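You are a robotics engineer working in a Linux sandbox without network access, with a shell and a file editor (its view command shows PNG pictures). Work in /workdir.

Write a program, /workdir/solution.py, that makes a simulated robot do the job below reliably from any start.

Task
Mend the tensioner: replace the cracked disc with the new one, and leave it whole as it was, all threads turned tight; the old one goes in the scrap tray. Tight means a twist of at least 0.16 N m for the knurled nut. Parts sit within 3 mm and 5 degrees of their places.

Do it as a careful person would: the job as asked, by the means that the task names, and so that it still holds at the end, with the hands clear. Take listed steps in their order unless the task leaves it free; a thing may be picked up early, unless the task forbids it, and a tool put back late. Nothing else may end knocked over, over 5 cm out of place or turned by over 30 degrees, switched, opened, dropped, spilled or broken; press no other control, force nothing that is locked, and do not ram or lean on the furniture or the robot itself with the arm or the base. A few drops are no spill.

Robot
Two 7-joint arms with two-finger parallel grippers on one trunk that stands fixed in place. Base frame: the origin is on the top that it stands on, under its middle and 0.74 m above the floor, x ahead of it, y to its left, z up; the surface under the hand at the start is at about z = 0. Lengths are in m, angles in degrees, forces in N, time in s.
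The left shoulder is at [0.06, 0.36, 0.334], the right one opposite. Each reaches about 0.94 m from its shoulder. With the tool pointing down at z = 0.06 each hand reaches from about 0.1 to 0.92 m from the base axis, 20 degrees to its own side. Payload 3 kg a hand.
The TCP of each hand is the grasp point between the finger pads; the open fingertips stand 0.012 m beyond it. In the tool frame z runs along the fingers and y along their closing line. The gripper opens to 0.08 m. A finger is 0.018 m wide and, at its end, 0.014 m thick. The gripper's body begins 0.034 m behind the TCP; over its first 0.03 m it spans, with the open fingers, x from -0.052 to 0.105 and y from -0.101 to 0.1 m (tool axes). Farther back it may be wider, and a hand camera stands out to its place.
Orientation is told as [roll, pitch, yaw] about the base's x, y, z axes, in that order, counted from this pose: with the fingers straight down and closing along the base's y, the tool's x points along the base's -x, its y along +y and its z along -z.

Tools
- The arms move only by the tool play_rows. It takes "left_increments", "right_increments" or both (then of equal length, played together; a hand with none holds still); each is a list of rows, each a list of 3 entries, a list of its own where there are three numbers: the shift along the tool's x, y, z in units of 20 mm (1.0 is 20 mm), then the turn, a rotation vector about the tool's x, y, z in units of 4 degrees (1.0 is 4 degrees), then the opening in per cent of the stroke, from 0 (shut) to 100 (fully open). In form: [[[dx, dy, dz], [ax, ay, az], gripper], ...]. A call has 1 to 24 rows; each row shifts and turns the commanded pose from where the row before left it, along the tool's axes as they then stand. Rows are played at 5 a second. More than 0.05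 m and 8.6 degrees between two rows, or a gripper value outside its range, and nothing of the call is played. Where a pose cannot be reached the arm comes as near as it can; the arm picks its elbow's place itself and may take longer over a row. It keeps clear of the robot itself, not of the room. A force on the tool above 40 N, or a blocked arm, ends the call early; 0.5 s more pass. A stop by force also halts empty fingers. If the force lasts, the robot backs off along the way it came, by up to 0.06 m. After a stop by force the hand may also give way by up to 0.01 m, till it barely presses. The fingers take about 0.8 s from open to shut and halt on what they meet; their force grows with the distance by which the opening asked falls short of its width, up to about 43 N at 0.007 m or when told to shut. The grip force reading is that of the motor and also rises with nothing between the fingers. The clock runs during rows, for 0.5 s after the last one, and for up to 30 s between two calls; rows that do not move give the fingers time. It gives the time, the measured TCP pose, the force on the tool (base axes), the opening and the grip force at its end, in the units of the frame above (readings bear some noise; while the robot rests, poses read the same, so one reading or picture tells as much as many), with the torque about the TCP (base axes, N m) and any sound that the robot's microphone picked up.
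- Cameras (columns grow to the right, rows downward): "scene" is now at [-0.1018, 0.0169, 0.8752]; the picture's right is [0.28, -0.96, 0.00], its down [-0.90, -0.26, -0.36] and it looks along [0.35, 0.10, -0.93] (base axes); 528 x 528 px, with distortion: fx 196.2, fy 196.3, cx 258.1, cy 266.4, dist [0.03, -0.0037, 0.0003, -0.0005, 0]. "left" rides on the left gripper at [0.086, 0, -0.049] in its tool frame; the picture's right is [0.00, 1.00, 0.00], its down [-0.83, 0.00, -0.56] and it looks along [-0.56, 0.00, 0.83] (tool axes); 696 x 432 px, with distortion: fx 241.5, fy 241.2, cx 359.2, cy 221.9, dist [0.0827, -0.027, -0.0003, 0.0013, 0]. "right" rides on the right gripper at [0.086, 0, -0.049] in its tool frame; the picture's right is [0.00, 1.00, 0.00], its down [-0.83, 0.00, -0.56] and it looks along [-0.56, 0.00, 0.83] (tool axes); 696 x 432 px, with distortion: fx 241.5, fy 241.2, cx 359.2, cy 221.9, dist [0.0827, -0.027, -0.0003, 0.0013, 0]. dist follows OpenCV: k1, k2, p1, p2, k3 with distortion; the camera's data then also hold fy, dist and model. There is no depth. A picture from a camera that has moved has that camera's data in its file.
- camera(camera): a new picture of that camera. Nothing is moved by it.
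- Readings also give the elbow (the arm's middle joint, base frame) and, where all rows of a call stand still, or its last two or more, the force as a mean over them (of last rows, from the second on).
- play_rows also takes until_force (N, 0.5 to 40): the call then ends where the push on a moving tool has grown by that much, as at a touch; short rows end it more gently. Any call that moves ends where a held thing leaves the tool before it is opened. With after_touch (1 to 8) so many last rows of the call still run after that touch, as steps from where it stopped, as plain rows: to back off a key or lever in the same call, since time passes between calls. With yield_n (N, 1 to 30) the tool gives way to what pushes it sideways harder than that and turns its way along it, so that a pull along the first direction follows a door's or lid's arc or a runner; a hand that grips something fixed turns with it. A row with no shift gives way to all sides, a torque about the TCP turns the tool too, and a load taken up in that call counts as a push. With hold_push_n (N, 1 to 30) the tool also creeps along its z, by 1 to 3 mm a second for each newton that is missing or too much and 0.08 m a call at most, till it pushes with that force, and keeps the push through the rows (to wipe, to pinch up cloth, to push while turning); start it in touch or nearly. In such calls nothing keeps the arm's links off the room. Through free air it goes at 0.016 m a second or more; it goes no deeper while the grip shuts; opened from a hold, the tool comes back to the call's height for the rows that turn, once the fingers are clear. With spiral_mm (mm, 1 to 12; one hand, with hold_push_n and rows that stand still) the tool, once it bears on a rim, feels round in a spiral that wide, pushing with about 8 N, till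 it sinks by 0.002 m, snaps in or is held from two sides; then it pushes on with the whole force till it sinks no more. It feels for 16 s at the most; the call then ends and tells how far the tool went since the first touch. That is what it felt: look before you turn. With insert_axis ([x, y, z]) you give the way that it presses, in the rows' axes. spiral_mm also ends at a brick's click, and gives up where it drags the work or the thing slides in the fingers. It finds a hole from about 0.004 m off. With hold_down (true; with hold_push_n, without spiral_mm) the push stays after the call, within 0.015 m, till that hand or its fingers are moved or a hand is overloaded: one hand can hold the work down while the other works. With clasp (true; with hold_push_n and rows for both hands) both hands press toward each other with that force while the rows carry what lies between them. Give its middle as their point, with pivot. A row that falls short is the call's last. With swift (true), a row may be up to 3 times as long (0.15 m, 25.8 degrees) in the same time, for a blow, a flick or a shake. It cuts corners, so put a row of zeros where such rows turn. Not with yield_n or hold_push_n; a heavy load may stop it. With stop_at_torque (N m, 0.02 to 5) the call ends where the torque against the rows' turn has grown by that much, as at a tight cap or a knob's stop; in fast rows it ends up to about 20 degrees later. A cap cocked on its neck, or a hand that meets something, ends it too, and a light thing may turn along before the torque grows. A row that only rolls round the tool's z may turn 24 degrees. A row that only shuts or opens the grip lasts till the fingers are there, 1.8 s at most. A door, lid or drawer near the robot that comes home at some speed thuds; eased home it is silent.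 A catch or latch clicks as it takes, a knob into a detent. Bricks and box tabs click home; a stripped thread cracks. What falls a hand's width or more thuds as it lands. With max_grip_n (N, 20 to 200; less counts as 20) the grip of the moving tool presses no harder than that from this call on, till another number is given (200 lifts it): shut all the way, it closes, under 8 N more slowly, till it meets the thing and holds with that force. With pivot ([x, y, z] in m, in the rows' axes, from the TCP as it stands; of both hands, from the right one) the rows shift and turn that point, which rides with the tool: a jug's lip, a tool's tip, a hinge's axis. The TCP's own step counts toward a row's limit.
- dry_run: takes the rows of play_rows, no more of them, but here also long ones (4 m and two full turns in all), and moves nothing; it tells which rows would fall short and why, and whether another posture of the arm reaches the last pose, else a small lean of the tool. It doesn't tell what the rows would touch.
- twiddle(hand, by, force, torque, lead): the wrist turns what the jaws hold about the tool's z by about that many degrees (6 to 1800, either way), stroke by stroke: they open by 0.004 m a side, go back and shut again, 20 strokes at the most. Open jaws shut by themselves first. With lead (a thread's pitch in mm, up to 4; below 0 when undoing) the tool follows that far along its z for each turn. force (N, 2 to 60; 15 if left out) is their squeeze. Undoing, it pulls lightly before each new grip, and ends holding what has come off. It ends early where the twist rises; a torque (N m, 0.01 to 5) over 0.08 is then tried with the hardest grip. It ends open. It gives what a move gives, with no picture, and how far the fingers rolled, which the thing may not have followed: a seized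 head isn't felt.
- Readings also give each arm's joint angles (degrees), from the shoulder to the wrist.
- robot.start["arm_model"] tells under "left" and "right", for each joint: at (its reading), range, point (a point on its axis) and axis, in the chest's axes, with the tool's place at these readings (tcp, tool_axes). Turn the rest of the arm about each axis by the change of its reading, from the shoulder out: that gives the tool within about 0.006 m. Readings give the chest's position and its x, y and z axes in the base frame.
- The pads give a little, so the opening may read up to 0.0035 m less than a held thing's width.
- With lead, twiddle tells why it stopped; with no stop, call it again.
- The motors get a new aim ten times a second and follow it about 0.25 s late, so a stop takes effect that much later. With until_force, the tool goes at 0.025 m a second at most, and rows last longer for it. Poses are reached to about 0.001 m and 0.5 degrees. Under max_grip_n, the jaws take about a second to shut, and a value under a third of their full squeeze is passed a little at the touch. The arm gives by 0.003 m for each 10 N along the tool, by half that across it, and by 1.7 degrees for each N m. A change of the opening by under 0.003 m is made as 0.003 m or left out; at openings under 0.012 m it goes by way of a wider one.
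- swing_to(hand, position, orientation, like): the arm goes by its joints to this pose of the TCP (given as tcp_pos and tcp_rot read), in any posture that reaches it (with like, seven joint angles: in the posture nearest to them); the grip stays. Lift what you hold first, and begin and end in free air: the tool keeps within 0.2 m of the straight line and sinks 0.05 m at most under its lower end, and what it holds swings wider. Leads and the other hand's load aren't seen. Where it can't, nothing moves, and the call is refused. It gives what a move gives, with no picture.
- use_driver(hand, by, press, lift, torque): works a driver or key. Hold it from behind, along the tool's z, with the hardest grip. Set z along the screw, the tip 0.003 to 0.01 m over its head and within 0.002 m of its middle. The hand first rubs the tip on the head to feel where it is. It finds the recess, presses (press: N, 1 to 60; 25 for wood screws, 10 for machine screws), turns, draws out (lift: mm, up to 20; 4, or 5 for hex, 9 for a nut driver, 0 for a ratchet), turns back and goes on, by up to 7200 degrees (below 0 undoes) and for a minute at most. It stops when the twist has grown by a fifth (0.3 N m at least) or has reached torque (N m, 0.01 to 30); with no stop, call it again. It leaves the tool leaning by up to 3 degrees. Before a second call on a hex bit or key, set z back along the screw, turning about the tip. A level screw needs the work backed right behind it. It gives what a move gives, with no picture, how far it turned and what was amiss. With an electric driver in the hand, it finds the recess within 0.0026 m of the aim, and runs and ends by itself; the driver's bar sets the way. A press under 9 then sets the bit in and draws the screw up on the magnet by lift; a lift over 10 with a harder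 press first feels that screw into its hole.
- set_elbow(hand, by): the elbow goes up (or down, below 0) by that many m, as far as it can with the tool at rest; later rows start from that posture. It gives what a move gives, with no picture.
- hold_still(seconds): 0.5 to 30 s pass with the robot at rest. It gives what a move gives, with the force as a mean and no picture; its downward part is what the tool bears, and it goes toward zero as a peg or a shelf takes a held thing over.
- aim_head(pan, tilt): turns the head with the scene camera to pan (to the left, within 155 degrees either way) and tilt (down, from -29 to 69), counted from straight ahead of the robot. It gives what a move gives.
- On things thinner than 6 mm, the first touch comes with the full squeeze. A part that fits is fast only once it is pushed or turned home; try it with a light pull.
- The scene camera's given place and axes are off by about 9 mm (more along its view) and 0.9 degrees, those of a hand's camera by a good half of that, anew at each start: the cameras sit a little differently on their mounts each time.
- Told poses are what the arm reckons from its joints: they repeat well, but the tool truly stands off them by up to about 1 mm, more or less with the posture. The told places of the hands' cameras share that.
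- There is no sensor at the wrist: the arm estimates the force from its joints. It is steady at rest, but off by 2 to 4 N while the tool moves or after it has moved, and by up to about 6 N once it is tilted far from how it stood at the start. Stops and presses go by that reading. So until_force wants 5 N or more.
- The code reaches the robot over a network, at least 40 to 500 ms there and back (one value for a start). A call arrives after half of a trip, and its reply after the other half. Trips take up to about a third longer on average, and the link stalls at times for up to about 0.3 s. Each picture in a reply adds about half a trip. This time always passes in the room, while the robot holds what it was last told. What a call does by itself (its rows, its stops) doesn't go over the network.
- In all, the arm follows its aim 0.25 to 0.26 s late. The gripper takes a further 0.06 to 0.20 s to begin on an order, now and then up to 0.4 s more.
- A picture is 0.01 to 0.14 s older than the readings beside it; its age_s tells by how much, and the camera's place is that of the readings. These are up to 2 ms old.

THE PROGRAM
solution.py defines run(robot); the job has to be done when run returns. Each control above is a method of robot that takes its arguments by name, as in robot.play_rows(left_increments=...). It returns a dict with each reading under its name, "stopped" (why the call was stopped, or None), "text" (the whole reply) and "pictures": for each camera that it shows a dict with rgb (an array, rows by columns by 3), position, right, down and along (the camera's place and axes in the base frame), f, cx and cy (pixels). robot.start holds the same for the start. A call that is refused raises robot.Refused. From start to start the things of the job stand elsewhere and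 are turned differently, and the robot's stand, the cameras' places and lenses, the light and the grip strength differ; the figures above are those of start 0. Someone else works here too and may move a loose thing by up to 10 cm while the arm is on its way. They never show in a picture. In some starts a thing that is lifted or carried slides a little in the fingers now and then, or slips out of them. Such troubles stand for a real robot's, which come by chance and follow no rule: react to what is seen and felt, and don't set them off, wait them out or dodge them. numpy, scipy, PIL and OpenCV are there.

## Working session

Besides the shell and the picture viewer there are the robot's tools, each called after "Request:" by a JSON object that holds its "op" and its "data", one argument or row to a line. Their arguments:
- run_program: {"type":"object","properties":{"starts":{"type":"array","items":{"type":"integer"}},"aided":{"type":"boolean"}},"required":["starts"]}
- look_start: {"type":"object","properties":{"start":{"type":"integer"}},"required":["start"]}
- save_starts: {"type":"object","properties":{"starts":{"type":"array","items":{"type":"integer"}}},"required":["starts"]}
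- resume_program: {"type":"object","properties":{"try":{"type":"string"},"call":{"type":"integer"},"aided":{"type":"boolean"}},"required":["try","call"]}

Start 0 reads:
clock: 0.0
left_tcp_pos: [0.412, 0.4119, 0.244]
left_tcp_rot: [0.0, 0.0, 0.0]
left_force: [0.0, 0.0, 0.0]
left_torque: [0.0, 0.0, 0.0]
left_width: 0.08
left_grasp_force: 0.0
left_joint angles: [-11.3, -26.9, 3.1, 159.9, 1.9, 46.9, -9.9]
left_elbow: [-0.007, 0.342, 0.653]
right_tcp_pos: [0.5538, -0.0801, 0.2933]
right_tcp_rot: [0.0, 0.0, 0.0]
right_force: [0.0, 0.0, 0.0]
right_torque: [0.0, 0.0, 0.0]
right_width: 0.08
right_grasp_force: 0.1
right_joint angles: [25.3, 5.6, 4.3, 117.5, -0.5, 57.0, 29.9]
right_elbow: [0.159, -0.306, 0.6411]
chest position: [0.0001, -0.0001, 0.3341]
chest axes: [[1.0, -0.0004, 0.0], [0.0004, 1.0, 0.0], [0.0, 0.0, 1.0]]
head pan, tilt: [16.2, 68.8]
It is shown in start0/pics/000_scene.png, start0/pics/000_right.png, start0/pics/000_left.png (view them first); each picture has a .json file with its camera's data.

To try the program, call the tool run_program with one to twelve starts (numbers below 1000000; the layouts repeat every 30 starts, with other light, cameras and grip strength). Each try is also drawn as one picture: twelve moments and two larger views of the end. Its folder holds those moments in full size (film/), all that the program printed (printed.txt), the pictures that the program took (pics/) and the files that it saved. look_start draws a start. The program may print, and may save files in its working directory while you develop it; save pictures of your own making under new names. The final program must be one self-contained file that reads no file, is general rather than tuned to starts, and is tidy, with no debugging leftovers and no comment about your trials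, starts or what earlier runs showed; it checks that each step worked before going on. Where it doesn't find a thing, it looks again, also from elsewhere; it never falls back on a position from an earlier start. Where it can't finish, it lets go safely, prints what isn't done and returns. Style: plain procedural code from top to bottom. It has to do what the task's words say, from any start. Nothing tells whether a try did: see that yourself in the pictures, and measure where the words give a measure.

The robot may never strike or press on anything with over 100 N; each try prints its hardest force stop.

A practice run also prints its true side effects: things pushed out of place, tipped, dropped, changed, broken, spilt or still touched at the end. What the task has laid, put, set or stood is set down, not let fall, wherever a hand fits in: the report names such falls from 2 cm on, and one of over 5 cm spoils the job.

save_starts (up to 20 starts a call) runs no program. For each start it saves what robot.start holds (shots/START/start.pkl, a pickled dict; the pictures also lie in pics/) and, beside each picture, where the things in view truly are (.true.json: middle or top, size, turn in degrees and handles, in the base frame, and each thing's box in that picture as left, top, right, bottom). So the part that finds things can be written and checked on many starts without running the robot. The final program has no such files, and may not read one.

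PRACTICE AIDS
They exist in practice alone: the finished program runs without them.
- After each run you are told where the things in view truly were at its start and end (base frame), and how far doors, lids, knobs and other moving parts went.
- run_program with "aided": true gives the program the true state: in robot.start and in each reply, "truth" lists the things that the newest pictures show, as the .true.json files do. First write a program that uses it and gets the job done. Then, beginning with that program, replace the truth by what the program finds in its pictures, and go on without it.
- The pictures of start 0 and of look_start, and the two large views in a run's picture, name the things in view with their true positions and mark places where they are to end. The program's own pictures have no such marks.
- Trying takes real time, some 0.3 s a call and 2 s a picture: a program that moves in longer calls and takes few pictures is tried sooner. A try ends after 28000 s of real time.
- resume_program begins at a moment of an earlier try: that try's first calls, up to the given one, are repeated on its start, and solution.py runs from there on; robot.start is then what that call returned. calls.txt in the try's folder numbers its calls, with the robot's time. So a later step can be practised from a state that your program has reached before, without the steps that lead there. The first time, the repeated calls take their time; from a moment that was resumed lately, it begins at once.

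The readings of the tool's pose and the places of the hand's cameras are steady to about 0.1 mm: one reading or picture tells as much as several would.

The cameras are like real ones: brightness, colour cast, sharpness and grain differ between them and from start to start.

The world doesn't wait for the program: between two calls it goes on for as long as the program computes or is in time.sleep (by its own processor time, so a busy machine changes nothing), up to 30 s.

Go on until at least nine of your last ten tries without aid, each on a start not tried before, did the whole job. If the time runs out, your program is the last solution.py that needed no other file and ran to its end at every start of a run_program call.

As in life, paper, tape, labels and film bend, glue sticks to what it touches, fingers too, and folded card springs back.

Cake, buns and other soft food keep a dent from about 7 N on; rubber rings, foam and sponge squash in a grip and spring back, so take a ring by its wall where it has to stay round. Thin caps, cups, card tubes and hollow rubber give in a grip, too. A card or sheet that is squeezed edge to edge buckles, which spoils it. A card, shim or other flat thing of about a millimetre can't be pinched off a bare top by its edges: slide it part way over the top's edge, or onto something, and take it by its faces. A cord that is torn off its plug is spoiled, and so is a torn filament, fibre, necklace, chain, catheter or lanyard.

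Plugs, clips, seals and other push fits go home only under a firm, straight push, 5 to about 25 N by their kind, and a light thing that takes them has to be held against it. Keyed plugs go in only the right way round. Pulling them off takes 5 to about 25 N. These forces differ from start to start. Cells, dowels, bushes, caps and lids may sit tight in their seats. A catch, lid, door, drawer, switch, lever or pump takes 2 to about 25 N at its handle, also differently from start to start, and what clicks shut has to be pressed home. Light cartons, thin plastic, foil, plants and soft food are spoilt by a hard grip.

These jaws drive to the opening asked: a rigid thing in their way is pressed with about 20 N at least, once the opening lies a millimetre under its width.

```bash
cd /workdir; ls -laR . | head -50; cat start0/pics/*.json; nproc; free -g; python3 -c "import cv2, numpy, scipy; print(cv2.__version__, numpy.__version__, scipy.__version__)"
```

```text
.:
total 16
drwxr-xr-x  4 agent agent 4096 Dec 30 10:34 .
drwxr-xr-x 22 root  root  4096 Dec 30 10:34 ..
drwxr-xr-x  2 agent agent 4096 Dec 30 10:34 pics
drwxr-xr-x  3 agent agent 4096 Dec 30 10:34 start0

./pics:
total 8
drwxr-xr-x 2 agent agent 4096 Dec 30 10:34 .
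drwxr-xr-x 4 agent agent 4096 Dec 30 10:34 ..

./start0:
total 12
drwxr-xr-x 3 agent agent 4096 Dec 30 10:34 .
drwxr-xr-x 4 agent agent 4096 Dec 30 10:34 ..
drwxr-xr-x 2 agent agent 4096 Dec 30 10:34 pics

./start0/pics:
total 1140
drwxr-xr-x 2 agent agent   4096 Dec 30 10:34 .
drwxr-xr-x 3 agent agent   4096 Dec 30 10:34 ..
-rw-r--r-- 1 agent agent    274 Jan  1  1970 000_left.json
-rw-r--r-- 1 agent agent 345477 Jan  1  1970 000_left.png
-rw-r--r-- 1 agent agent    272 Jan  1  1970 000_right.json
-rw-r--r-- 1 agent agent 373273 Jan  1  1970 000_right.png
-rw-r--r-- 1 agent agent    274 Jan  1  1970 000_scene.json
-rw-r--r-- 1 agent agent 417950 Jan  1  1970 000_scene.png
{"position": [0.3274, 0.4116, 0.2932], "right": [0.0016, 1.0, 0.0001], "down": [0.8265, -0.0014, 0.5629], "along": [0.5629, -0.0008, -0.8265], "f": 241.5, "cx": 359.2, "cy": 221.9, "fy": 241.2, "dist": [0.0827, -0.027, -0.0003, 0.0013, 0], "model": "radial", "age_s": 0.052}{"position": [0.4682, -0.0794, 0.3422], "right": [0.0009, 1.0, 0.0], "down": [0.8267, -0.0008, 0.5626], "along": [0.5626, -0.0004, -0.8267], "f": 241.5, "cx": 359.2, "cy": 221.9, "fy": 241.2, "dist": [0.0827, -0.027, -0.0003, 0.0013, 0], "model": "radial", "age_s": 0.034}{"position": [-0.1018, 0.0169, 0.8752], "right": [0.2782, -0.9605, 0.0], "down": [-0.8952, -0.2593, -0.3624], "along": [0.348, 0.1008, -0.932], "f": 196.2, "cx": 258.1, "cy": 266.4, "fy": 196.3, "dist": [0.03, -0.0037, 0.0003, -0.0005, 0], "model": "radial", "age_s": 0.051}2
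               total        used        free      shared  buff/cache   available
Mem:               3           0           3           0           0           3
Swap:              0           0           0
4.12.0 2.3.5 1.16.1
```

View /workdir/start0/pics/000_scene.png

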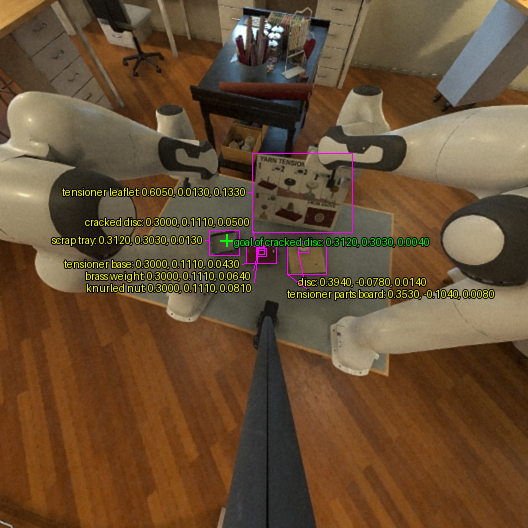

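View /workdir/start0/pics/000_right.png

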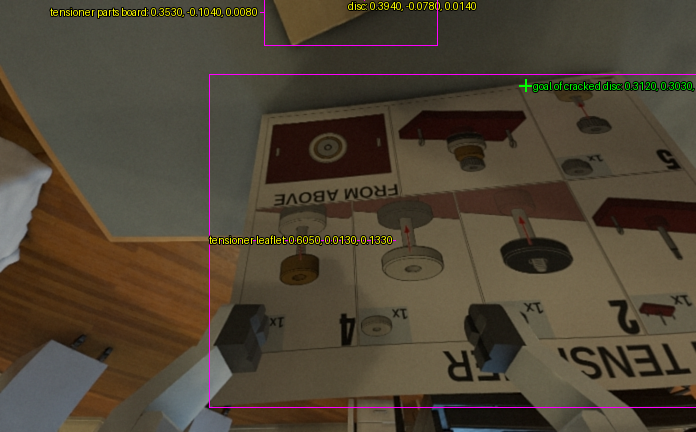

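View /workdir/start0/pics/000_left.png

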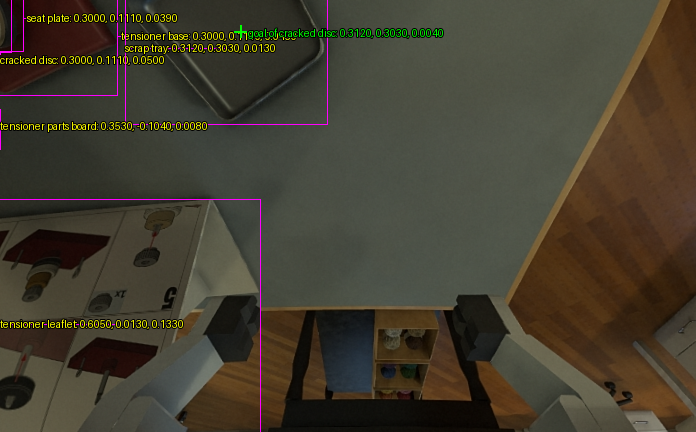

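Request:
{"op": "save_starts", "data": {
  "starts": [0,1,2,3,4,5,6,7,8,9,10,11,12,13,14,15,16,17,18,19]
}}

```text
shots/0: start.pkl, pics/000_scene.true.json, pics/000_right.true.json, pics/000_left.true.json
shots/1: start.pkl, pics/000_scene.true.json, pics/000_right.true.json, pics/000_left.true.json
shots/2: start.pkl, pics/000_scene.true.json, pics/000_right.true.json, pics/000_left.true.json
shots/3: start.pkl, pics/000_scene.true.json, pics/000_right.true.json, pics/000_left.true.json
shots/4: start.pkl, pics/000_scene.true.json, pics/000_right.true.json, pics/000_left.true.json
shots/5: start.pkl, pics/000_scene.true.json, pics/000_right.true.json, pics/000_left.true.json
shots/6: start.pkl, pics/000_scene.true.json, pics/000_right.true.json, pics/000_left.true.json
shots/7: start.pkl, pics/000_scene.true.json, pics/000_right.true.json, pics/000_left.true.json
shots/8: start.pkl, pics/000_scene.true.json, pics/000_right.true.json, pics/000_left.true.json
shots/9: start.pkl, pics/000_scene.true.json, pics/000_right.true.json, pics/000_left.true.json
shots/10: start.pkl, pics/000_scene.true.json, pics/000_right.true.json, pics/000_left.true.json
shots/11: start.pkl, pics/000_scene.true.json, pics/000_right.true.json, pics/000_left.true.json
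shots/12: start.pkl, pics/000_scene.true.json, pics/000_right.true.json, pics/000_left.true.json
shots/13: start.pkl, pics/000_scene.true.json, pics/000_right.true.json, pics/000_left.true.json
shots/14: start.pkl, pics/000_scene.true.json, pics/000_right.true.json, pics/000_left.true.json
shots/15: start.pkl, pics/000_scene.true.json, pics/000_right.true.json, pics/000_left.true.json
shots/16: start.pkl, pics/000_scene.true.json, pics/000_right.true.json, pics/000_left.true.json
shots/17: start.pkl, pics/000_scene.true.json, pics/000_right.true.json, pics/000_left.true.json
shots/18: start.pkl, pics/000_scene.true.json, pics/000_right.true.json, pics/000_left.true.json
shots/19: start.pkl, pics/000_scene.true.json, pics/000_right.true.json, pics/000_left.true.json
```

Request:
{"op": "look_start", "data": {
  "start": 1
}}

```text
clock: 0.0
left_tcp_pos: [0.5199, 0.161, 0.3438]
left_tcp_rot: [0.1, 0.1, -0.1]
left_force: [0.0, 0.0, 0.0]
left_torque: [0.0, 0.0, 0.0]
left_width: 0.08
left_grasp_force: 0.1
left_joint angles: [17.8, -8.4, 5.4, 126.4, 0.8, 62.0, 22.7]
left_elbow: [0.0912, 0.342, 0.6589]
right_tcp_pos: [0.5268, -0.2512, 0.2601]
right_tcp_rot: [0.0, 0.0, 0.0]
right_force: [0.0, 0.0, 0.0]
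right_torque: [0.0, 0.0, 0.0]
right_width: 0.08
right_grasp_force: 0.0
right_joint angles: [7.9, -6.3, 5.2, 137.3, 0.7, 48.9, 12.6]
right_elbow: [0.105, -0.346, 0.6569]
chest position: [-0.0001, -0.0001, 0.3342]
chest axes: [[1.0, -0.0004, 0.0], [0.0004, 1.0, 0.0], [0.0, 0.0, 1.0]]
head pan, tilt: [3.8, 59.7]
pictures: runs/002_start1/pics/000_scene.png, runs/002_start1/pics/000_right.png, runs/002_start1/pics/000_left.png
```

```bash
cd /workdir; cat shots/0/pics/000_scene.true.json; echo; python3 -c "
import pickle
d=pickle.load(open('shots/0/start.pkl','rb'))
for k,v in d.items():
    if k=='pictures':
        for c,p in v.items(): print(c,{a:(b if a!='rgb' else b.shape) for a,b in p.items()})
    else: print(k,repr(v))
"
```

```text
{"time_s": 0.0, "things": [{"name": "tensioner base", "centre": [0.3, 0.111, 0.043], "size": [0.14, 0.09, 0.087], "yaw": -74.0, "tilt": 0, "foot_top_z": [0.0, 0.087], "box": [246, 246, 276, 263]}, {"name": "seat plate", "centre": [0.3, 0.111, 0.039], "size": [0.046, 0.046, 0.011], "yaw": -74.0, "tilt": 0, "foot_top_z": [0.034, 0.045]}, {"name": "disc", "centre": [0.394, -0.078, 0.014], "size": [0.046, 0.046, 0.011], "yaw": -79.0, "tilt": 0, "foot_top_z": [0.008, 0.019], "box": [298, 243, 308, 252]}, {"name": "brass weight", "centre": [0.3, 0.111, 0.064], "size": [0.034, 0.034, 0.016], "yaw": -74.0, "tilt": 0, "foot_top_z": [0.056, 0.072], "box": [257, 247, 264, 254]}, {"name": "knurled nut", "centre": [0.3, 0.111, 0.081], "size": [0.028, 0.028, 0.016], "yaw": -74.0, "tilt": 0, "foot_top_z": [0.073, 0.089], "box": [258, 245, 264, 250]}, {"name": "cracked disc", "centre": [0.3, 0.111, 0.05], "size": [0.046, 0.046, 0.011], "yaw": -74.0, "tilt": 0, "foot_top_z": [0.045, 0.056], "box": [256, 248, 266, 256]}, {"name": "scrap tin", "top": [0.312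, 0.303, 0.004], "size": [0.124, 0.104], "yaw": -61.0}, {"name": "tensioner leaflet", "centre": [0.605, 0.013, 0.133], "size": [0.42, 0.193, 0.265], "yaw": -84.0, "tilt": 0, "foot_top_z": [0.0, 0.265], "box": [252, 153, 352, 232]}, {"name": "scrap tray", "centre": [0.312, 0.303, 0.013], "size": [0.13, 0.11, 0.025], "yaw": -61.0, "tilt": 0, "foot_top_z": [0.0, 0.025], "box": [209, 230, 239, 255]}, {"name": "tensioner parts board", "centre": [0.353, -0.104, 0.008], "size": [0.17, 0.17, 0.016], "yaw": -71.0, "tilt": 0, "foot_top_z": [0.0, 0.016], "box": [287, 241, 326, 274]}]}
stopped None
text 'clock: 0.0\nleft_tcp_pos: [0.412, 0.4119, 0.244]\nleft_tcp_rot: [0.0, 0.0, 0.0]\nleft_force: [0.0, 0.0, 0.0]\nleft_torque: [0.0, 0.0, 0.0]\nleft_width: 0.08\nleft_grasp_force: 0.0\nleft_joint angles: [-11.3, -26.9, 3.1, 159.9, 1.9, 46.9, -9.9]\nleft_elbow: [-0.007, 0.342, 0.653]\nright_tcp_pos: [0.5538, -0.0801, 0.2933]\nright_tcp_rot: [0.0, 0.0, 0.0]\nright_force: [0.0, 0.0, 0.0]\nright_torque: [0.0, 0.0, 0.0]\nright_width: 0.08\nright_grasp_force: 0.1\nright_joint angles: [25.3, 5.6, 4.3, 117.5, -0.5, 57.0, 29.9]\nright_elbow: [0.159, -0.306, 0.6411]\nchest position: [0.0001, -0.0001, 0.3341]\nchest axes: [[1.0, -0.0004, 0.0], [0.0004, 1.0, 0.0], [0.0, 0.0, 1.0]]\nhead pan, tilt: [16.2, 68.8]'
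clock 0.0
left_tcp_pos [0.412, 0.4119, 0.244]
left_tcp_rot [0.0, 0.0, 0.0]
left_force [0.0, 0.0, 0.0]
left_torque [0.0, 0.0, 0.0]
left_width 0.08
left_grasp_force 0.0
left_joint angles [-11.3, -26.9, 3.1, 159.9, 1.9, 46.9, -9.9]
left_elbow [-0.007, 0.342, 0.653]
right_tcp_pos [0.5538, -0.0801, 0.2933]
right_tcp_rot [0.0, 0.0, 0.0]
right_force [0.0, 0.0, 0.0]
right_torque [0.0, 0.0, 0.0]
right_width 0.08
right_grasp_force 0.1
right_joint angles [25.3, 5.6, 4.3, 117.5, -0.5, 57.0, 29.9]
right_elbow [0.159, -0.306, 0.6411]
chest position [0.0001, -0.0001, 0.3341]
chest axes [[1.0, -0.0004, 0.0], [0.0004, 1.0, 0.0], [0.0, 0.0, 1.0]]
head pan, tilt [16.2, 68.8]
scene {'position': array([-0.1018,  0.0169,  0.8752]), 'right': array([ 0.2782, -0.9605,  0.    ]), 'down': array([-0.8952, -0.2593, -0.3624]), 'along': array([ 0.348 ,  0.1008, -0.932 ]), 'f': 196.2, 'cx': 258.1, 'cy': 266.4, 'fy': 196.3, 'dist': array([ 0.03  , -0.0037,  0.0003, -0.0005,  0.    ]), 'model': 'radial', 'age_s': 0.051, 'rgb': (528, 528, 3)}
right {'position': array([ 0.4682, -0.0794,  0.3422]), 'right': array([9.e-04, 1.e+00, 0.e+00]), 'down': array([ 8.267e-01, -8.000e-04,  5.626e-01]), 'along': array([ 5.626e-01, -4.000e-04, -8.267e-01]), 'f': 241.5, 'cx': 359.2, 'cy': 221.9, 'fy': 241.2, 'dist': array([ 0.0827, -0.027 , -0.0003,  0.0013,  0.    ]), 'model': 'radial', 'age_s': 0.034, 'rgb': (432, 696, 3)}
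left {'position': array([0.3274, 0.4116, 0.2932]), 'right': array([1.6e-03, 1.0e+00, 1.0e-04]), 'down': array([ 0.8265, -0.0014,  0.5629]), 'along': array([ 5.629e-01, -8.000e-04, -8.265e-01]), 'f': 241.5, 'cx': 359.2, 'cy': 221.9, 'fy': 241.2, 'dist': array([ 0.0827, -0.027 , -0.0003,  0.0013,  0.    ]), 'model': 'radial', 'age_s': 0.052, 'rgb': (432, 696, 3)}
arm_model {'left': {'at': [-11.29, -26.88, 3.06, 159.94, 1.88, 46.91, -9.87], 'range': [[-164.0, 164.0], [-99.0, 99.0], [-164.0, 164.0], [6.0, 174.0], [-164.0, 164.0], [-33.0, 179.0], [-209.0, 119.0]], 'point': [[0.06, 0.36, 0.0], [0.06, 0.36, 0.0], [-0.0801, 0.332, 0.2819], [-0.0072, 0.3421, 0.3191], [0.3251, 0.3971, 0.1171], [0.3251, 0.3971, 0.1171], [0.4118, 0.4121, 0.0101]], 'axis': [[0.0, 0.0, -1.0], [-0.1958, 0.9806, 0.0], [0.4433, 0.0885, -0.892], [-0.1488, 0.9886, 0.0241], [-0.7196, -0.125, 0.6831], [-0.171, 0.9853, 0.0002], [-0.0001, -0.0002, 1.0]], 'slides': [False, False, False, False, False, False, False], 'tcp': [0.4118, 0.4121, -0.0899], 'tool_axes': [[-1.0, 0.0004, -0.0001], [0.0004, 1.0, 0.0002], [0.0001, 0.0002, -1.0]]}, 'right': {'at': [25.32, 5.59, 4.33, 117.46, -0.47, 56.98, 29.87], 'range': [[-164.0, 164.0], [-99.0, 99.0], [-164.0, 164.0], [6.0, 174.0], [-164.0, 164.0], [-33.0, 179.0], [-209.0, 119.0]], 'point': [[0.06, -0.36, 0.0], [0.06, -0.36, 0.0], [0.0878, -0.3468, 0.3145], [0.1592, -0.3062, 0.3065], [0.4776, -0.1239, 0.1663], [0.4776, -0.1239, 0.1663], [0.5538, -0.08, 0.0593]], 'axis': [[0.0, 0.0, 1.0], [-0.4276, 0.904, 0.0], [0.0881, 0.0417, 0.9952], [-0.4944, 0.8692, 0.0074], [0.7267, 0.4179, -0.5452], [-0.4983, 0.867, 0.0005], [-0.0006, 0.0002, -1.0]], 'slides': [False, False, False, False, False, False, False], 'tcp': [0.5538, -0.08, -0.0407], 'tool_axes': [[-1.0, -0.0002, 0.0006], [-0.0002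, 1.0, 0.0002], [-0.0006, 0.0002, -1.0]]}}
```

View /workdir/runs/002_start1/pics/000_scene.png

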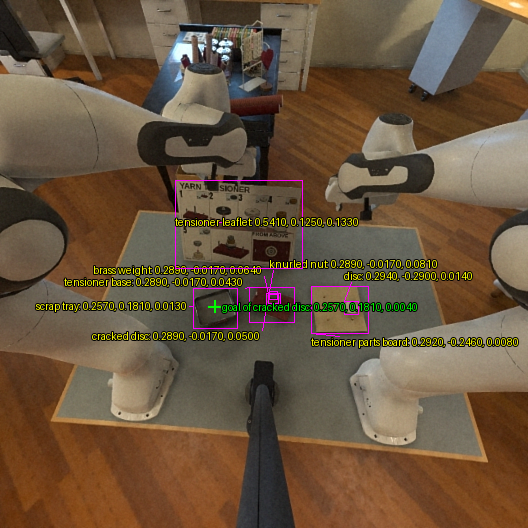

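Request:
{"op": "save_starts", "data": {
  "starts": [20,21,22,23,24,25,26,27,28,29]
}}

```text
shots/20: start.pkl, pics/000_scene.true.json, pics/000_right.true.json, pics/000_left.true.json
shots/21: start.pkl, pics/000_scene.true.json, pics/000_right.true.json, pics/000_left.true.json
shots/22: start.pkl, pics/000_scene.true.json, pics/000_right.true.json, pics/000_left.true.json
shots/23: start.pkl, pics/000_scene.true.json, pics/000_right.true.json, pics/000_left.true.json
shots/24: start.pkl, pics/000_scene.true.json, pics/000_right.true.json, pics/000_left.true.json
shots/25: start.pkl, pics/000_scene.true.json, pics/000_right.true.json, pics/000_left.true.json
shots/26: start.pkl, pics/000_scene.true.json, pics/000_right.true.json, pics/000_left.true.json
shots/27: start.pkl, pics/000_scene.true.json, pics/000_right.true.json, pics/000_left.true.json
shots/28: start.pkl, pics/000_scene.true.json, pics/000_right.true.json, pics/000_left.true.json
shots/29: start.pkl, pics/000_scene.true.json, pics/000_right.true.json, pics/000_left.true.json
```

```bash
cd /workdir; python3 -c "
import json,pickle
for s in range(30):
    T={}
    for c in ['scene','left','right']:
        for t in json.load(open(f'shots/{s}/pics/000_{c}.true.json'))['things']: T[t['name']]=t
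    d=pickle.load(open(f'shots/{s}/start.pkl','rb'))
    print(s,d['left_tcp_pos'],d['right_tcp_pos'],d['head pan, tilt'], d['pictures']['scene']['position'])
    for n,t in T.items():
        if s<4 or n not in ('seat plate','scrap tin','brass weight','knurled nut'): print('    ',n,t.get('centre',t.get('top')),t['size'],t['yaw'])
"
```

```text
0 [0.412, 0.4119, 0.244] [0.5538, -0.0801, 0.2933] [16.2, 68.8] [-0.1018  0.0169  0.8752]
     tensioner base [0.3, 0.111, 0.043] [0.14, 0.09, 0.087] -74.0
     seat plate [0.3, 0.111, 0.039] [0.046, 0.046, 0.011] -74.0
     disc [0.394, -0.078, 0.014] [0.046, 0.046, 0.011] -79.0
     brass weight [0.3, 0.111, 0.064] [0.034, 0.034, 0.016] -74.0
     knurled nut [0.3, 0.111, 0.081] [0.028, 0.028, 0.016] -74.0
     cracked disc [0.3, 0.111, 0.05] [0.046, 0.046, 0.011] -74.0
     scrap tin [0.312, 0.303, 0.004] [0.124, 0.104] -61.0
     tensioner leaflet [0.605, 0.013, 0.133] [0.42, 0.193, 0.265] -84.0
     scrap tray [0.312, 0.303, 0.013] [0.13, 0.11, 0.025] -61.0
     tensioner parts board [0.353, -0.104, 0.008] [0.17, 0.17, 0.016] -71.0
1 [0.5199, 0.161, 0.3438] [0.5268, -0.2512, 0.2601] [3.8, 59.7] [-0.0867  0.005   0.8859]
     tensioner base [0.289, -0.017, 0.043] [0.14, 0.09, 0.087] -107.0
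     disc [0.294, -0.29, 0.014] [0.046, 0.046, 0.011] -115.0
     brass weight [0.289, -0.017, 0.064] [0.034, 0.034, 0.016] -107.0
     knurled nut [0.289, -0.017, 0.081] [0.028, 0.028, 0.016] -107.0
     cracked disc [0.289, -0.017, 0.05] [0.046, 0.046, 0.011] -107.0
     scrap tin [0.257, 0.181, 0.004] [0.124, 0.104] -67.0
     tensioner leaflet [0.541, 0.125, 0.133] [0.42, 0.193, 0.265] -90.0
     tensioner parts board [0.292, -0.246, 0.008] [0.17, 0.17, 0.016] -85.0
     scrap tray [0.257, 0.181, 0.013] [0.13, 0.11, 0.025] -67.0
2 [0.6049, 0.2353, 0.2641] [0.548, -0.2029, 0.3198] [9.0, 64.3] [-0.0938  0.0105  0.8802]
     tensioner base [0.309, 0.022, 0.043] [0.14, 0.09, 0.087] -78.0
     disc [0.35, -0.188, 0.014] [0.046, 0.046, 0.011] -64.0
     brass weight [0.309, 0.022, 0.064] [0.034, 0.034, 0.016] -78.0
     knurled nut [0.309, 0.022, 0.081] [0.028, 0.028, 0.016] -78.0
     cracked disc [0.309, 0.022, 0.05] [0.046, 0.046, 0.011] -78.0
     scrap tin [0.289, 0.214, 0.004] [0.124, 0.104] -58.0
     tensioner leaflet [0.588, 0.028, 0.133] [0.42, 0.193, 0.265] -96.0
     tensioner parts board [0.355, -0.189, 0.008] [0.17, 0.17, 0.016] -100.0
     scrap tray [0.289, 0.214, 0.013] [0.13, 0.11, 0.025] -58.0
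3 [0.6474, 0.1424, 0.321] [0.5589, -0.3654, 0.3148] [-9.1, 68.8] [-0.1003 -0.0096  0.8753]
     tensioner base [0.282, -0.074, 0.043] [0.14, 0.09, 0.087] -115.0
     disc [0.317, -0.306, 0.014] [0.046, 0.046, 0.011] -42.0
     brass weight [0.282, -0.074, 0.064] [0.034, 0.034, 0.016] -115.0
     knurled nut [0.282, -0.074, 0.081] [0.028, 0.028, 0.016] -115.0
     cracked disc [0.282, -0.074, 0.05] [0.046, 0.046, 0.011] -115.0
     scrap tin [0.322, 0.145, 0.004] [0.124, 0.104] -83.0
     tensioner leaflet [0.574, -0.148, 0.133] [0.42, 0.193, 0.265] -103.0
     tensioner parts board [0.322, -0.282, 0.008] [0.17, 0.17, 0.016] -86.0
4 [0.5566, -0.0579, 0.3046] [0.3786, -0.4061, 0.3419] [-12.2, 65.7] [-0.0964 -0.0137  0.8786]
     tensioner base [0.172, -0.104, 0.043] [0.14, 0.09, 0.087] -50.0
     disc [0.235, -0.247, 0.013] [0.046, 0.046, 0.011] -116.0
     cracked disc [0.172, -0.104, 0.05] [0.046, 0.046, 0.011] -50.0
     tensioner leaflet [0.481, -0.017, 0.133] [0.42, 0.193, 0.265] -96.0
     tensioner parts board [0.236, -0.336, 0.008] [0.17, 0.17, 0.016] -97.0
5 [0.4454, 0.4784, 0.3191] [0.5356, 0.0964, 0.3326] [8.5, 58.7] [-0.0861  0.011   0.8872]
     tensioner base [0.114, 0.105, 0.043] [0.14, 0.09, 0.087] -88.0
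     disc [0.199, -0.142, 0.014] [0.046, 0.046, 0.011] 85.0
     cracked disc [0.114, 0.105, 0.05] [0.046, 0.046, 0.011] -88.0
     tensioner leaflet [0.528, 0.149, 0.133] [0.42, 0.193, 0.265] -90.0
     scrap tray [0.25, 0.262, 0.013] [0.13, 0.11, 0.025] -97.0
6 [0.5453, 0.3922, 0.251] [0.603, -0.0015, 0.3377] [7.7, 68.8] [-0.1     0.0082  0.8753]
     tensioner base [0.212, 0.063, 0.043] [0.14, 0.09, 0.087] -57.0
     disc [0.262, -0.082, 0.014] [0.046, 0.046, 0.011] -80.0
     cracked disc [0.212, 0.063, 0.05] [0.046, 0.046, 0.011] -57.0
     tensioner leaflet [0.539, -0.031, 0.133] [0.42, 0.193, 0.265] -94.0
     scrap tray [0.266, 0.258, 0.013] [0.13, 0.11, 0.025] -85.0
7 [0.5082, 0.4395, 0.3126] [0.655, -0.0408, 0.3388] [15.3, 63.1] [-0.0937  0.0182  0.8816]
     tensioner base [0.336, 0.068, 0.043] [0.14, 0.09, 0.087] -136.0
     disc [0.298, -0.068, 0.014] [0.046, 0.046, 0.011] -174.0
     cracked disc [0.336, 0.068, 0.05] [0.046, 0.046, 0.011] -136.0
     tensioner leaflet [0.542, 0.124, 0.133] [0.42, 0.193, 0.265] -88.0
     scrap tray [0.298, 0.297, 0.013] [0.13, 0.11, 0.025] -80.0
8 [0.6328, 0.1557, 0.3041] [0.4926, -0.3046, 0.2885] [8.0, 57.3] [-0.0842  0.0107  0.889 ]
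     tensioner base [0.3, -0.017, 0.043] [0.14, 0.09, 0.087] -64.0
     disc [0.25, -0.245, 0.014] [0.046, 0.046, 0.011] -16.0
     cracked disc [0.3, -0.017, 0.05] [0.046, 0.046, 0.011] -64.0
     tensioner leaflet [0.548, -0.034, 0.133] [0.42, 0.193, 0.265] -93.0
     tensioner parts board [0.273, -0.236, 0.008] [0.17, 0.17, 0.016] -63.0
     scrap tray [0.301, 0.197, 0.013] [0.13, 0.11, 0.025] -83.0
9 [0.5913, 0.0215, 0.343] [0.5116, -0.3767, 0.2899] [-3.3, 62.6] [-0.0906 -0.004   0.8823]
     tensioner base [0.132, -0.062, 0.043] [0.14, 0.09, 0.087] -80.0
     disc [0.258, -0.182, 0.014] [0.046, 0.046, 0.011] -57.0
     cracked disc [0.132, -0.062, 0.05] [0.046, 0.046, 0.011] -80.0
     tensioner leaflet [0.481, 0.028, 0.133] [0.42, 0.193, 0.265] -81.0
     tensioner parts board [0.227, -0.255, 0.008] [0.17, 0.17, 0.016] -87.0
10 [0.6088, 0.2062, 0.335] [0.5968, -0.3008, 0.3208] [0.5, 59.5] [-8.620e-02  7.000e-04  8.861e-01]
     tensioner base [0.422, -0.027, 0.043] [0.14, 0.09, 0.087] -97.0
     disc [0.341, -0.182, 0.014] [0.046, 0.046, 0.011] 85.0
     cracked disc [0.422, -0.027, 0.05] [0.046, 0.046, 0.011] -97.0
     tensioner leaflet [0.619, -0.005, 0.133] [0.42, 0.193, 0.265] -88.0
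     tensioner parts board [0.313, -0.255, 0.008] [0.17, 0.17, 0.016] -95.0
     scrap tray [0.332, 0.148, 0.013] [0.13, 0.11, 0.025] -83.0
11 [0.516, 0.2169, 0.2588] [0.5593, -0.3645, 0.3333] [3.8, 61.6] [-0.0893  0.0047  0.8835]
     tensioner base [0.264, -0.032, 0.043] [0.14, 0.09, 0.087] -81.0
     disc [0.237, -0.174, 0.014] [0.046, 0.046, 0.011] -82.0
     cracked disc [0.264, -0.032, 0.05] [0.046, 0.046, 0.011] -81.0
     tensioner leaflet [0.479, 0.025, 0.133] [0.42, 0.193, 0.265] -94.0
     scrap tray [0.237, 0.157, 0.013] [0.13, 0.11, 0.025] -102.0
12 [0.4873, 0.2493, 0.2895] [0.4983, -0.1262, 0.3363] [1.3, 64.7] [-0.0926  0.0015  0.8781]
     tensioner base [0.377, 0.04, 0.043] [0.14, 0.09, 0.087] -56.0
     disc [0.345, -0.192, 0.014] [0.046, 0.046, 0.011] 91.0
     cracked disc [0.377, 0.04, 0.05] [0.046, 0.046, 0.011] -56.0
     tensioner leaflet [0.595, -0.009, 0.133] [0.42, 0.193, 0.265] -89.0
     scrap tray [0.353, 0.274, 0.013] [0.13, 0.11, 0.025] -115.0
     tensioner parts board [0.334, -0.212, 0.008] [0.17, 0.17, 0.016] -90.0
13 [0.449, 0.4746, 0.318] [0.6034, 0.0622, 0.2608] [9.6, 66.2] [-0.0966  0.0107  0.8781]
     tensioner base [0.235, 0.125, 0.043] [0.14, 0.09, 0.087] -87.0
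     disc [0.385, -0.125, 0.014] [0.046, 0.046, 0.011] -174.0
     cracked disc [0.235, 0.125, 0.05] [0.046, 0.046, 0.011] -87.0
     tensioner leaflet [0.599, 0.106, 0.133] [0.42, 0.193, 0.265] -85.0
     scrap tray [0.303, 0.353, 0.013] [0.13, 0.11, 0.025] -66.0
     tensioner parts board [0.348, -0.108, 0.008] [0.17, 0.17, 0.016] -105.0
14 [0.4659, 0.4842, 0.2958] [0.5512, 0.049, 0.3148] [10.4, 66.8] [-0.0976  0.0115  0.8774]
     tensioner base [0.199, 0.111, 0.043] [0.14, 0.09, 0.087] -65.0
     disc [0.315, -0.096, 0.014] [0.046, 0.046, 0.011] -1.0
     cracked disc [0.199, 0.111, 0.05] [0.046, 0.046, 0.011] -65.0
     tensioner leaflet [0.574, 0.142, 0.133] [0.42, 0.193, 0.265] -102.0
     scrap tray [0.346, 0.256, 0.013] [0.13, 0.11, 0.025] -88.0
     tensioner parts board [0.313, -0.1, 0.008] [0.17, 0.17, 0.016] -97.0
15 [0.6192, 0.3077, 0.3483] [0.6133, -0.222, 0.2891] [12.6, 61.9] [-0.0912  0.0154  0.8831]
     tensioner base [0.326, 0.008, 0.043] [0.14, 0.09, 0.087] -108.0
     disc [0.333, -0.143, 0.014] [0.046, 0.046, 0.011] -121.0
     cracked disc [0.326, 0.008, 0.05] [0.046, 0.046, 0.011] -108.0
     tensioner leaflet [0.575, -0.102, 0.133] [0.42, 0.193, 0.265] -80.0
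     tensioner parts board [0.302, -0.227, 0.008] [0.17, 0.17, 0.016] -89.0
16 [0.5117, 0.2068, 0.2624] [0.5605, -0.2668, 0.3385] [12.5, 59.6] [-0.0881  0.016   0.886 ]
     tensioner base [0.406, 0.021, 0.043] [0.14, 0.09, 0.087] -113.0
     disc [0.301, -0.181, 0.014] [0.046, 0.046, 0.011] 129.0
     cracked disc [0.406, 0.021, 0.05] [0.046, 0.046, 0.011] -113.0
     tensioner leaflet [0.615, -0.006, 0.133] [0.42, 0.193, 0.265] -93.0
     scrap tray [0.281, 0.211, 0.013] [0.13, 0.11, 0.025] -90.0
     tensioner parts board [0.314, -0.207, 0.008] [0.17, 0.17, 0.016] -67.0
17 [0.5998, 0.2754, 0.2763] [0.6395, -0.2145, 0.2772] [18.9, 60.7] [-0.0919  0.0234  0.8846]
     tensioner base [0.397, 0.031, 0.043] [0.14, 0.09, 0.087] -61.0
     disc [0.233, -0.129, 0.014] [0.046, 0.046, 0.011] 104.0
     cracked disc [0.397, 0.031, 0.05] [0.046, 0.046, 0.011] -61.0
     tensioner leaflet [0.617, 0.028, 0.133] [0.42, 0.193, 0.265] -92.0
     scrap tray [0.326, 0.276, 0.013] [0.13, 0.11, 0.025] -107.0
     tensioner parts board [0.301, -0.176, 0.008] [0.17, 0.17, 0.016] -94.0
18 [0.5563, 0.2585, 0.3323] [0.547, -0.1081, 0.3195] [12.4, 59.0] [-0.0874  0.0159  0.8868]
     tensioner base [0.276, 0.042, 0.043] [0.14, 0.09, 0.087] -113.0
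     disc [0.33, -0.214, 0.014] [0.046, 0.046, 0.011] -54.0
     cracked disc [0.276, 0.042, 0.05] [0.046, 0.046, 0.011] -113.0
     tensioner leaflet [0.577, 0.108, 0.133] [0.42, 0.193, 0.265] -97.0
     scrap tray [0.324, 0.259, 0.013] [0.13, 0.11, 0.025] -82.0
     tensioner parts board [0.319, -0.208, 0.008] [0.17, 0.17, 0.016] -114.0
19 [0.6486, 0.2614, 0.3208] [0.5082, -0.1728, 0.301] [1.4, 64.4] [-0.0931  0.0016  0.8801]
     tensioner base [0.273, 0.01, 0.043] [0.14, 0.09, 0.087] -77.0
     disc [0.362, -0.193, 0.014] [0.046, 0.046, 0.011] -51.0
     cracked disc [0.273, 0.01, 0.05] [0.046, 0.046, 0.011] -77.0
     tensioner leaflet [0.603, 0.114, 0.133] [0.42, 0.193, 0.265] -96.0
     tensioner parts board [0.377, -0.212, 0.008] [0.17, 0.17, 0.016] -93.0
20 [0.6663, 0.1361, 0.3051] [0.519, -0.3765, 0.2868] [0.1, 60.4] [-8.750e-02  1.000e-04  8.849e-01]
     tensioner base [0.323, -0.054, 0.043] [0.14, 0.09, 0.087] -131.0
     disc [0.348, -0.215, 0.014] [0.046, 0.046, 0.011] 128.0
     cracked disc [0.323, -0.054, 0.05] [0.046, 0.046, 0.011] -131.0
     tensioner leaflet [0.527, -0.061, 0.133] [0.42, 0.193, 0.265] -89.0
     tensioner parts board [0.258, -0.261, 0.008] [0.17, 0.17, 0.016] -110.0
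21 [0.5491, 0.1074, 0.2545] [0.4618, -0.344, 0.3242] [-4.4, 65.3] [-0.0945 -0.0051  0.8791]
     tensioner base [0.329, -0.081, 0.043] [0.14, 0.09, 0.087] -85.0
     disc [0.321, -0.284, 0.014] [0.046, 0.046, 0.011] -74.0
     cracked disc [0.329, -0.081, 0.05] [0.046, 0.046, 0.011] -85.0
     tensioner leaflet [0.576, -0.008, 0.133] [0.42, 0.193, 0.265] -96.0
     scrap tray [0.306, 0.104, 0.013] [0.13, 0.11, 0.025] -86.0
     tensioner parts board [0.308, -0.326, 0.008] [0.17, 0.17, 0.016] -106.0
22 [0.5428, 0.1352, 0.2773] [0.5441, -0.2976, 0.3374] [3.3, 65.5] [-0.0948  0.0038  0.8789]
     tensioner base [0.348, -0.036, 0.043] [0.14, 0.09, 0.087] -66.0
     disc [0.218, -0.215, 0.014] [0.046, 0.046, 0.011] 63.0
     cracked disc [0.348, -0.036, 0.05] [0.046, 0.046, 0.011] -66.0
     tensioner leaflet [0.567, -0.093, 0.133] [0.42, 0.193, 0.265] -90.0
     scrap tray [0.293, 0.143, 0.013] [0.13, 0.11, 0.025] -98.0
     tensioner parts board [0.284, -0.276, 0.008] [0.17, 0.17, 0.016] -96.0
23 [0.6281, 0.2821, 0.2778] [0.4501, -0.2809, 0.2696] [5.9, 59.6] [-0.0868  0.0076  0.886 ]
     tensioner base [0.286, -0.013, 0.043] [0.14, 0.09, 0.087] -135.0
     disc [0.287, -0.272, 0.014] [0.046, 0.046, 0.011] 150.0
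     cracked disc [0.286, -0.013, 0.05] [0.046, 0.046, 0.011] -135.0
     tensioner leaflet [0.5, 0.105, 0.133] [0.42, 0.193, 0.265] -90.0
     tensioner parts board [0.298, -0.252, 0.008] [0.17, 0.17, 0.016] -88.0
24 [0.659, 0.23, 0.2483] [0.6025, -0.234, 0.3524] [-0.7, 67.1] [-9.700e-02 -8.000e-04  8.771e-01]
     tensioner base [0.263, 0.01, 0.043] [0.14, 0.09, 0.087] -82.0
     disc [0.243, -0.194, 0.014] [0.046, 0.046, 0.011] -135.0
     cracked disc [0.263, 0.01, 0.05] [0.046, 0.046, 0.011] -82.0
     tensioner leaflet [0.49, -0.091, 0.133] [0.42, 0.193, 0.265] -84.0
25 [0.599, 0.2238, 0.3123] [0.6384, -0.2794, 0.3153] [8.8, 66.8] [-0.0973  0.0098  0.8774]
     tensioner base [0.225, -0.004, 0.043] [0.14, 0.09, 0.087] -58.0
     disc [0.359, -0.223, 0.014] [0.046, 0.046, 0.011] 21.0
     cracked disc [0.225, -0.004, 0.05] [0.046, 0.046, 0.011] -58.0
     tensioner leaflet [0.592, 0.106, 0.133] [0.42, 0.193, 0.265] -92.0
     scrap tray [0.342, 0.179, 0.013] [0.13, 0.11, 0.025] -97.0
     tensioner parts board [0.35, -0.246, 0.008] [0.17, 0.17, 0.016] -110.0
26 [0.5182, 0.4275, 0.2565] [0.567, -0.0789, 0.2844] [8.6, 62.1] [-0.0906  0.0105  0.8829]
     tensioner base [0.316, 0.111, 0.043] [0.14, 0.09, 0.087] -78.0
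     disc [0.193, -0.093, 0.014] [0.046, 0.046, 0.011] -18.0
     cracked disc [0.316, 0.111, 0.05] [0.046, 0.046, 0.011] -78.0
     tensioner leaflet [0.546, 0.06, 0.133] [0.42, 0.193, 0.265] -84.0
     scrap tray [0.291, 0.316, 0.013] [0.13, 0.11, 0.025] -70.0
     tensioner parts board [0.266, -0.122, 0.008] [0.17, 0.17, 0.016] -93.0
27 [0.5639, 0.0608, 0.2875] [0.4364, -0.2898, 0.2804] [-2.7, 65.6] [-0.0949 -0.003   0.8787]
     tensioner base [0.282, -0.077, 0.043] [0.14, 0.09, 0.087] -99.0
     disc [0.263, -0.239, 0.014] [0.046, 0.046, 0.011] -93.0
     cracked disc [0.282, -0.077, 0.05] [0.046, 0.046, 0.011] -99.0
     tensioner leaflet [0.57, -0.103, 0.133] [0.42, 0.193, 0.265] -81.0
     tensioner parts board [0.303, -0.283, 0.008] [0.17, 0.17, 0.016] -93.0
     scrap tray [0.316, 0.163, 0.013] [0.13, 0.11, 0.025] -82.0
28 [0.6265, 0.0313, 0.2512] [0.4301, -0.4005, 0.3255] [-10.1, 67.9] [-0.0991 -0.0109  0.8762]
     tensioner base [0.208, -0.09, 0.043] [0.14, 0.09, 0.087] -100.0
     disc [0.24, -0.321, 0.014] [0.046, 0.046, 0.011] -62.0
     cracked disc [0.208, -0.09, 0.05] [0.046, 0.046, 0.011] -100.0
     tensioner leaflet [0.486, -0.125, 0.133] [0.42, 0.193, 0.265] -82.0
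     tensioner parts board [0.238, -0.285, 0.008] [0.17, 0.17, 0.016] -82.0
29 [0.4997, 0.2345, 0.2722] [0.6567, -0.2324, 0.347] [3.6, 65.5] [-0.0947  0.0041  0.8788]
     tensioner base [0.288, 0.004, 0.043] [0.14, 0.09, 0.087] -30.0
     disc [0.27, -0.204, 0.014] [0.046, 0.046, 0.011] -140.0
     cracked disc [0.288, 0.004, 0.05] [0.046, 0.046, 0.011] -30.0
     tensioner leaflet [0.524, -0.104, 0.133] [0.42, 0.193, 0.265] -93.0
     scrap tray [0.306, 0.202, 0.013] [0.13, 0.11, 0.025] -66.0
```

```bash
cd /workdir; mkdir -p tmp; python3 -c "
import pickle,cv2,numpy as np
ims=[]
for s in range(30):
    d=pickle.load(open(f'shots/{s}/start.pkl','rb'))
    im=d['pictures']['scene']['rgb'][150:370,130:400]
    im=cv2.resize(im,None,fx=2,fy=2,interpolation=cv2.INTER_CUBIC)
    cv2.putText(im,str(s),(5,25),0,0.8,(255,255,0),2)
    ims.append(im)
for k in range(3):
    L=ims[k*12:k*12+12]
    while len(L)<12: L.append(L[0]*0)
    M=np.vstack([np.hstack(L[i*3:i*3+3]) for i in range(4)])
    cv2.imwrite(f'tmp/sc{k}.png',M[...,::-1])
"
```

```text
(no output)
```

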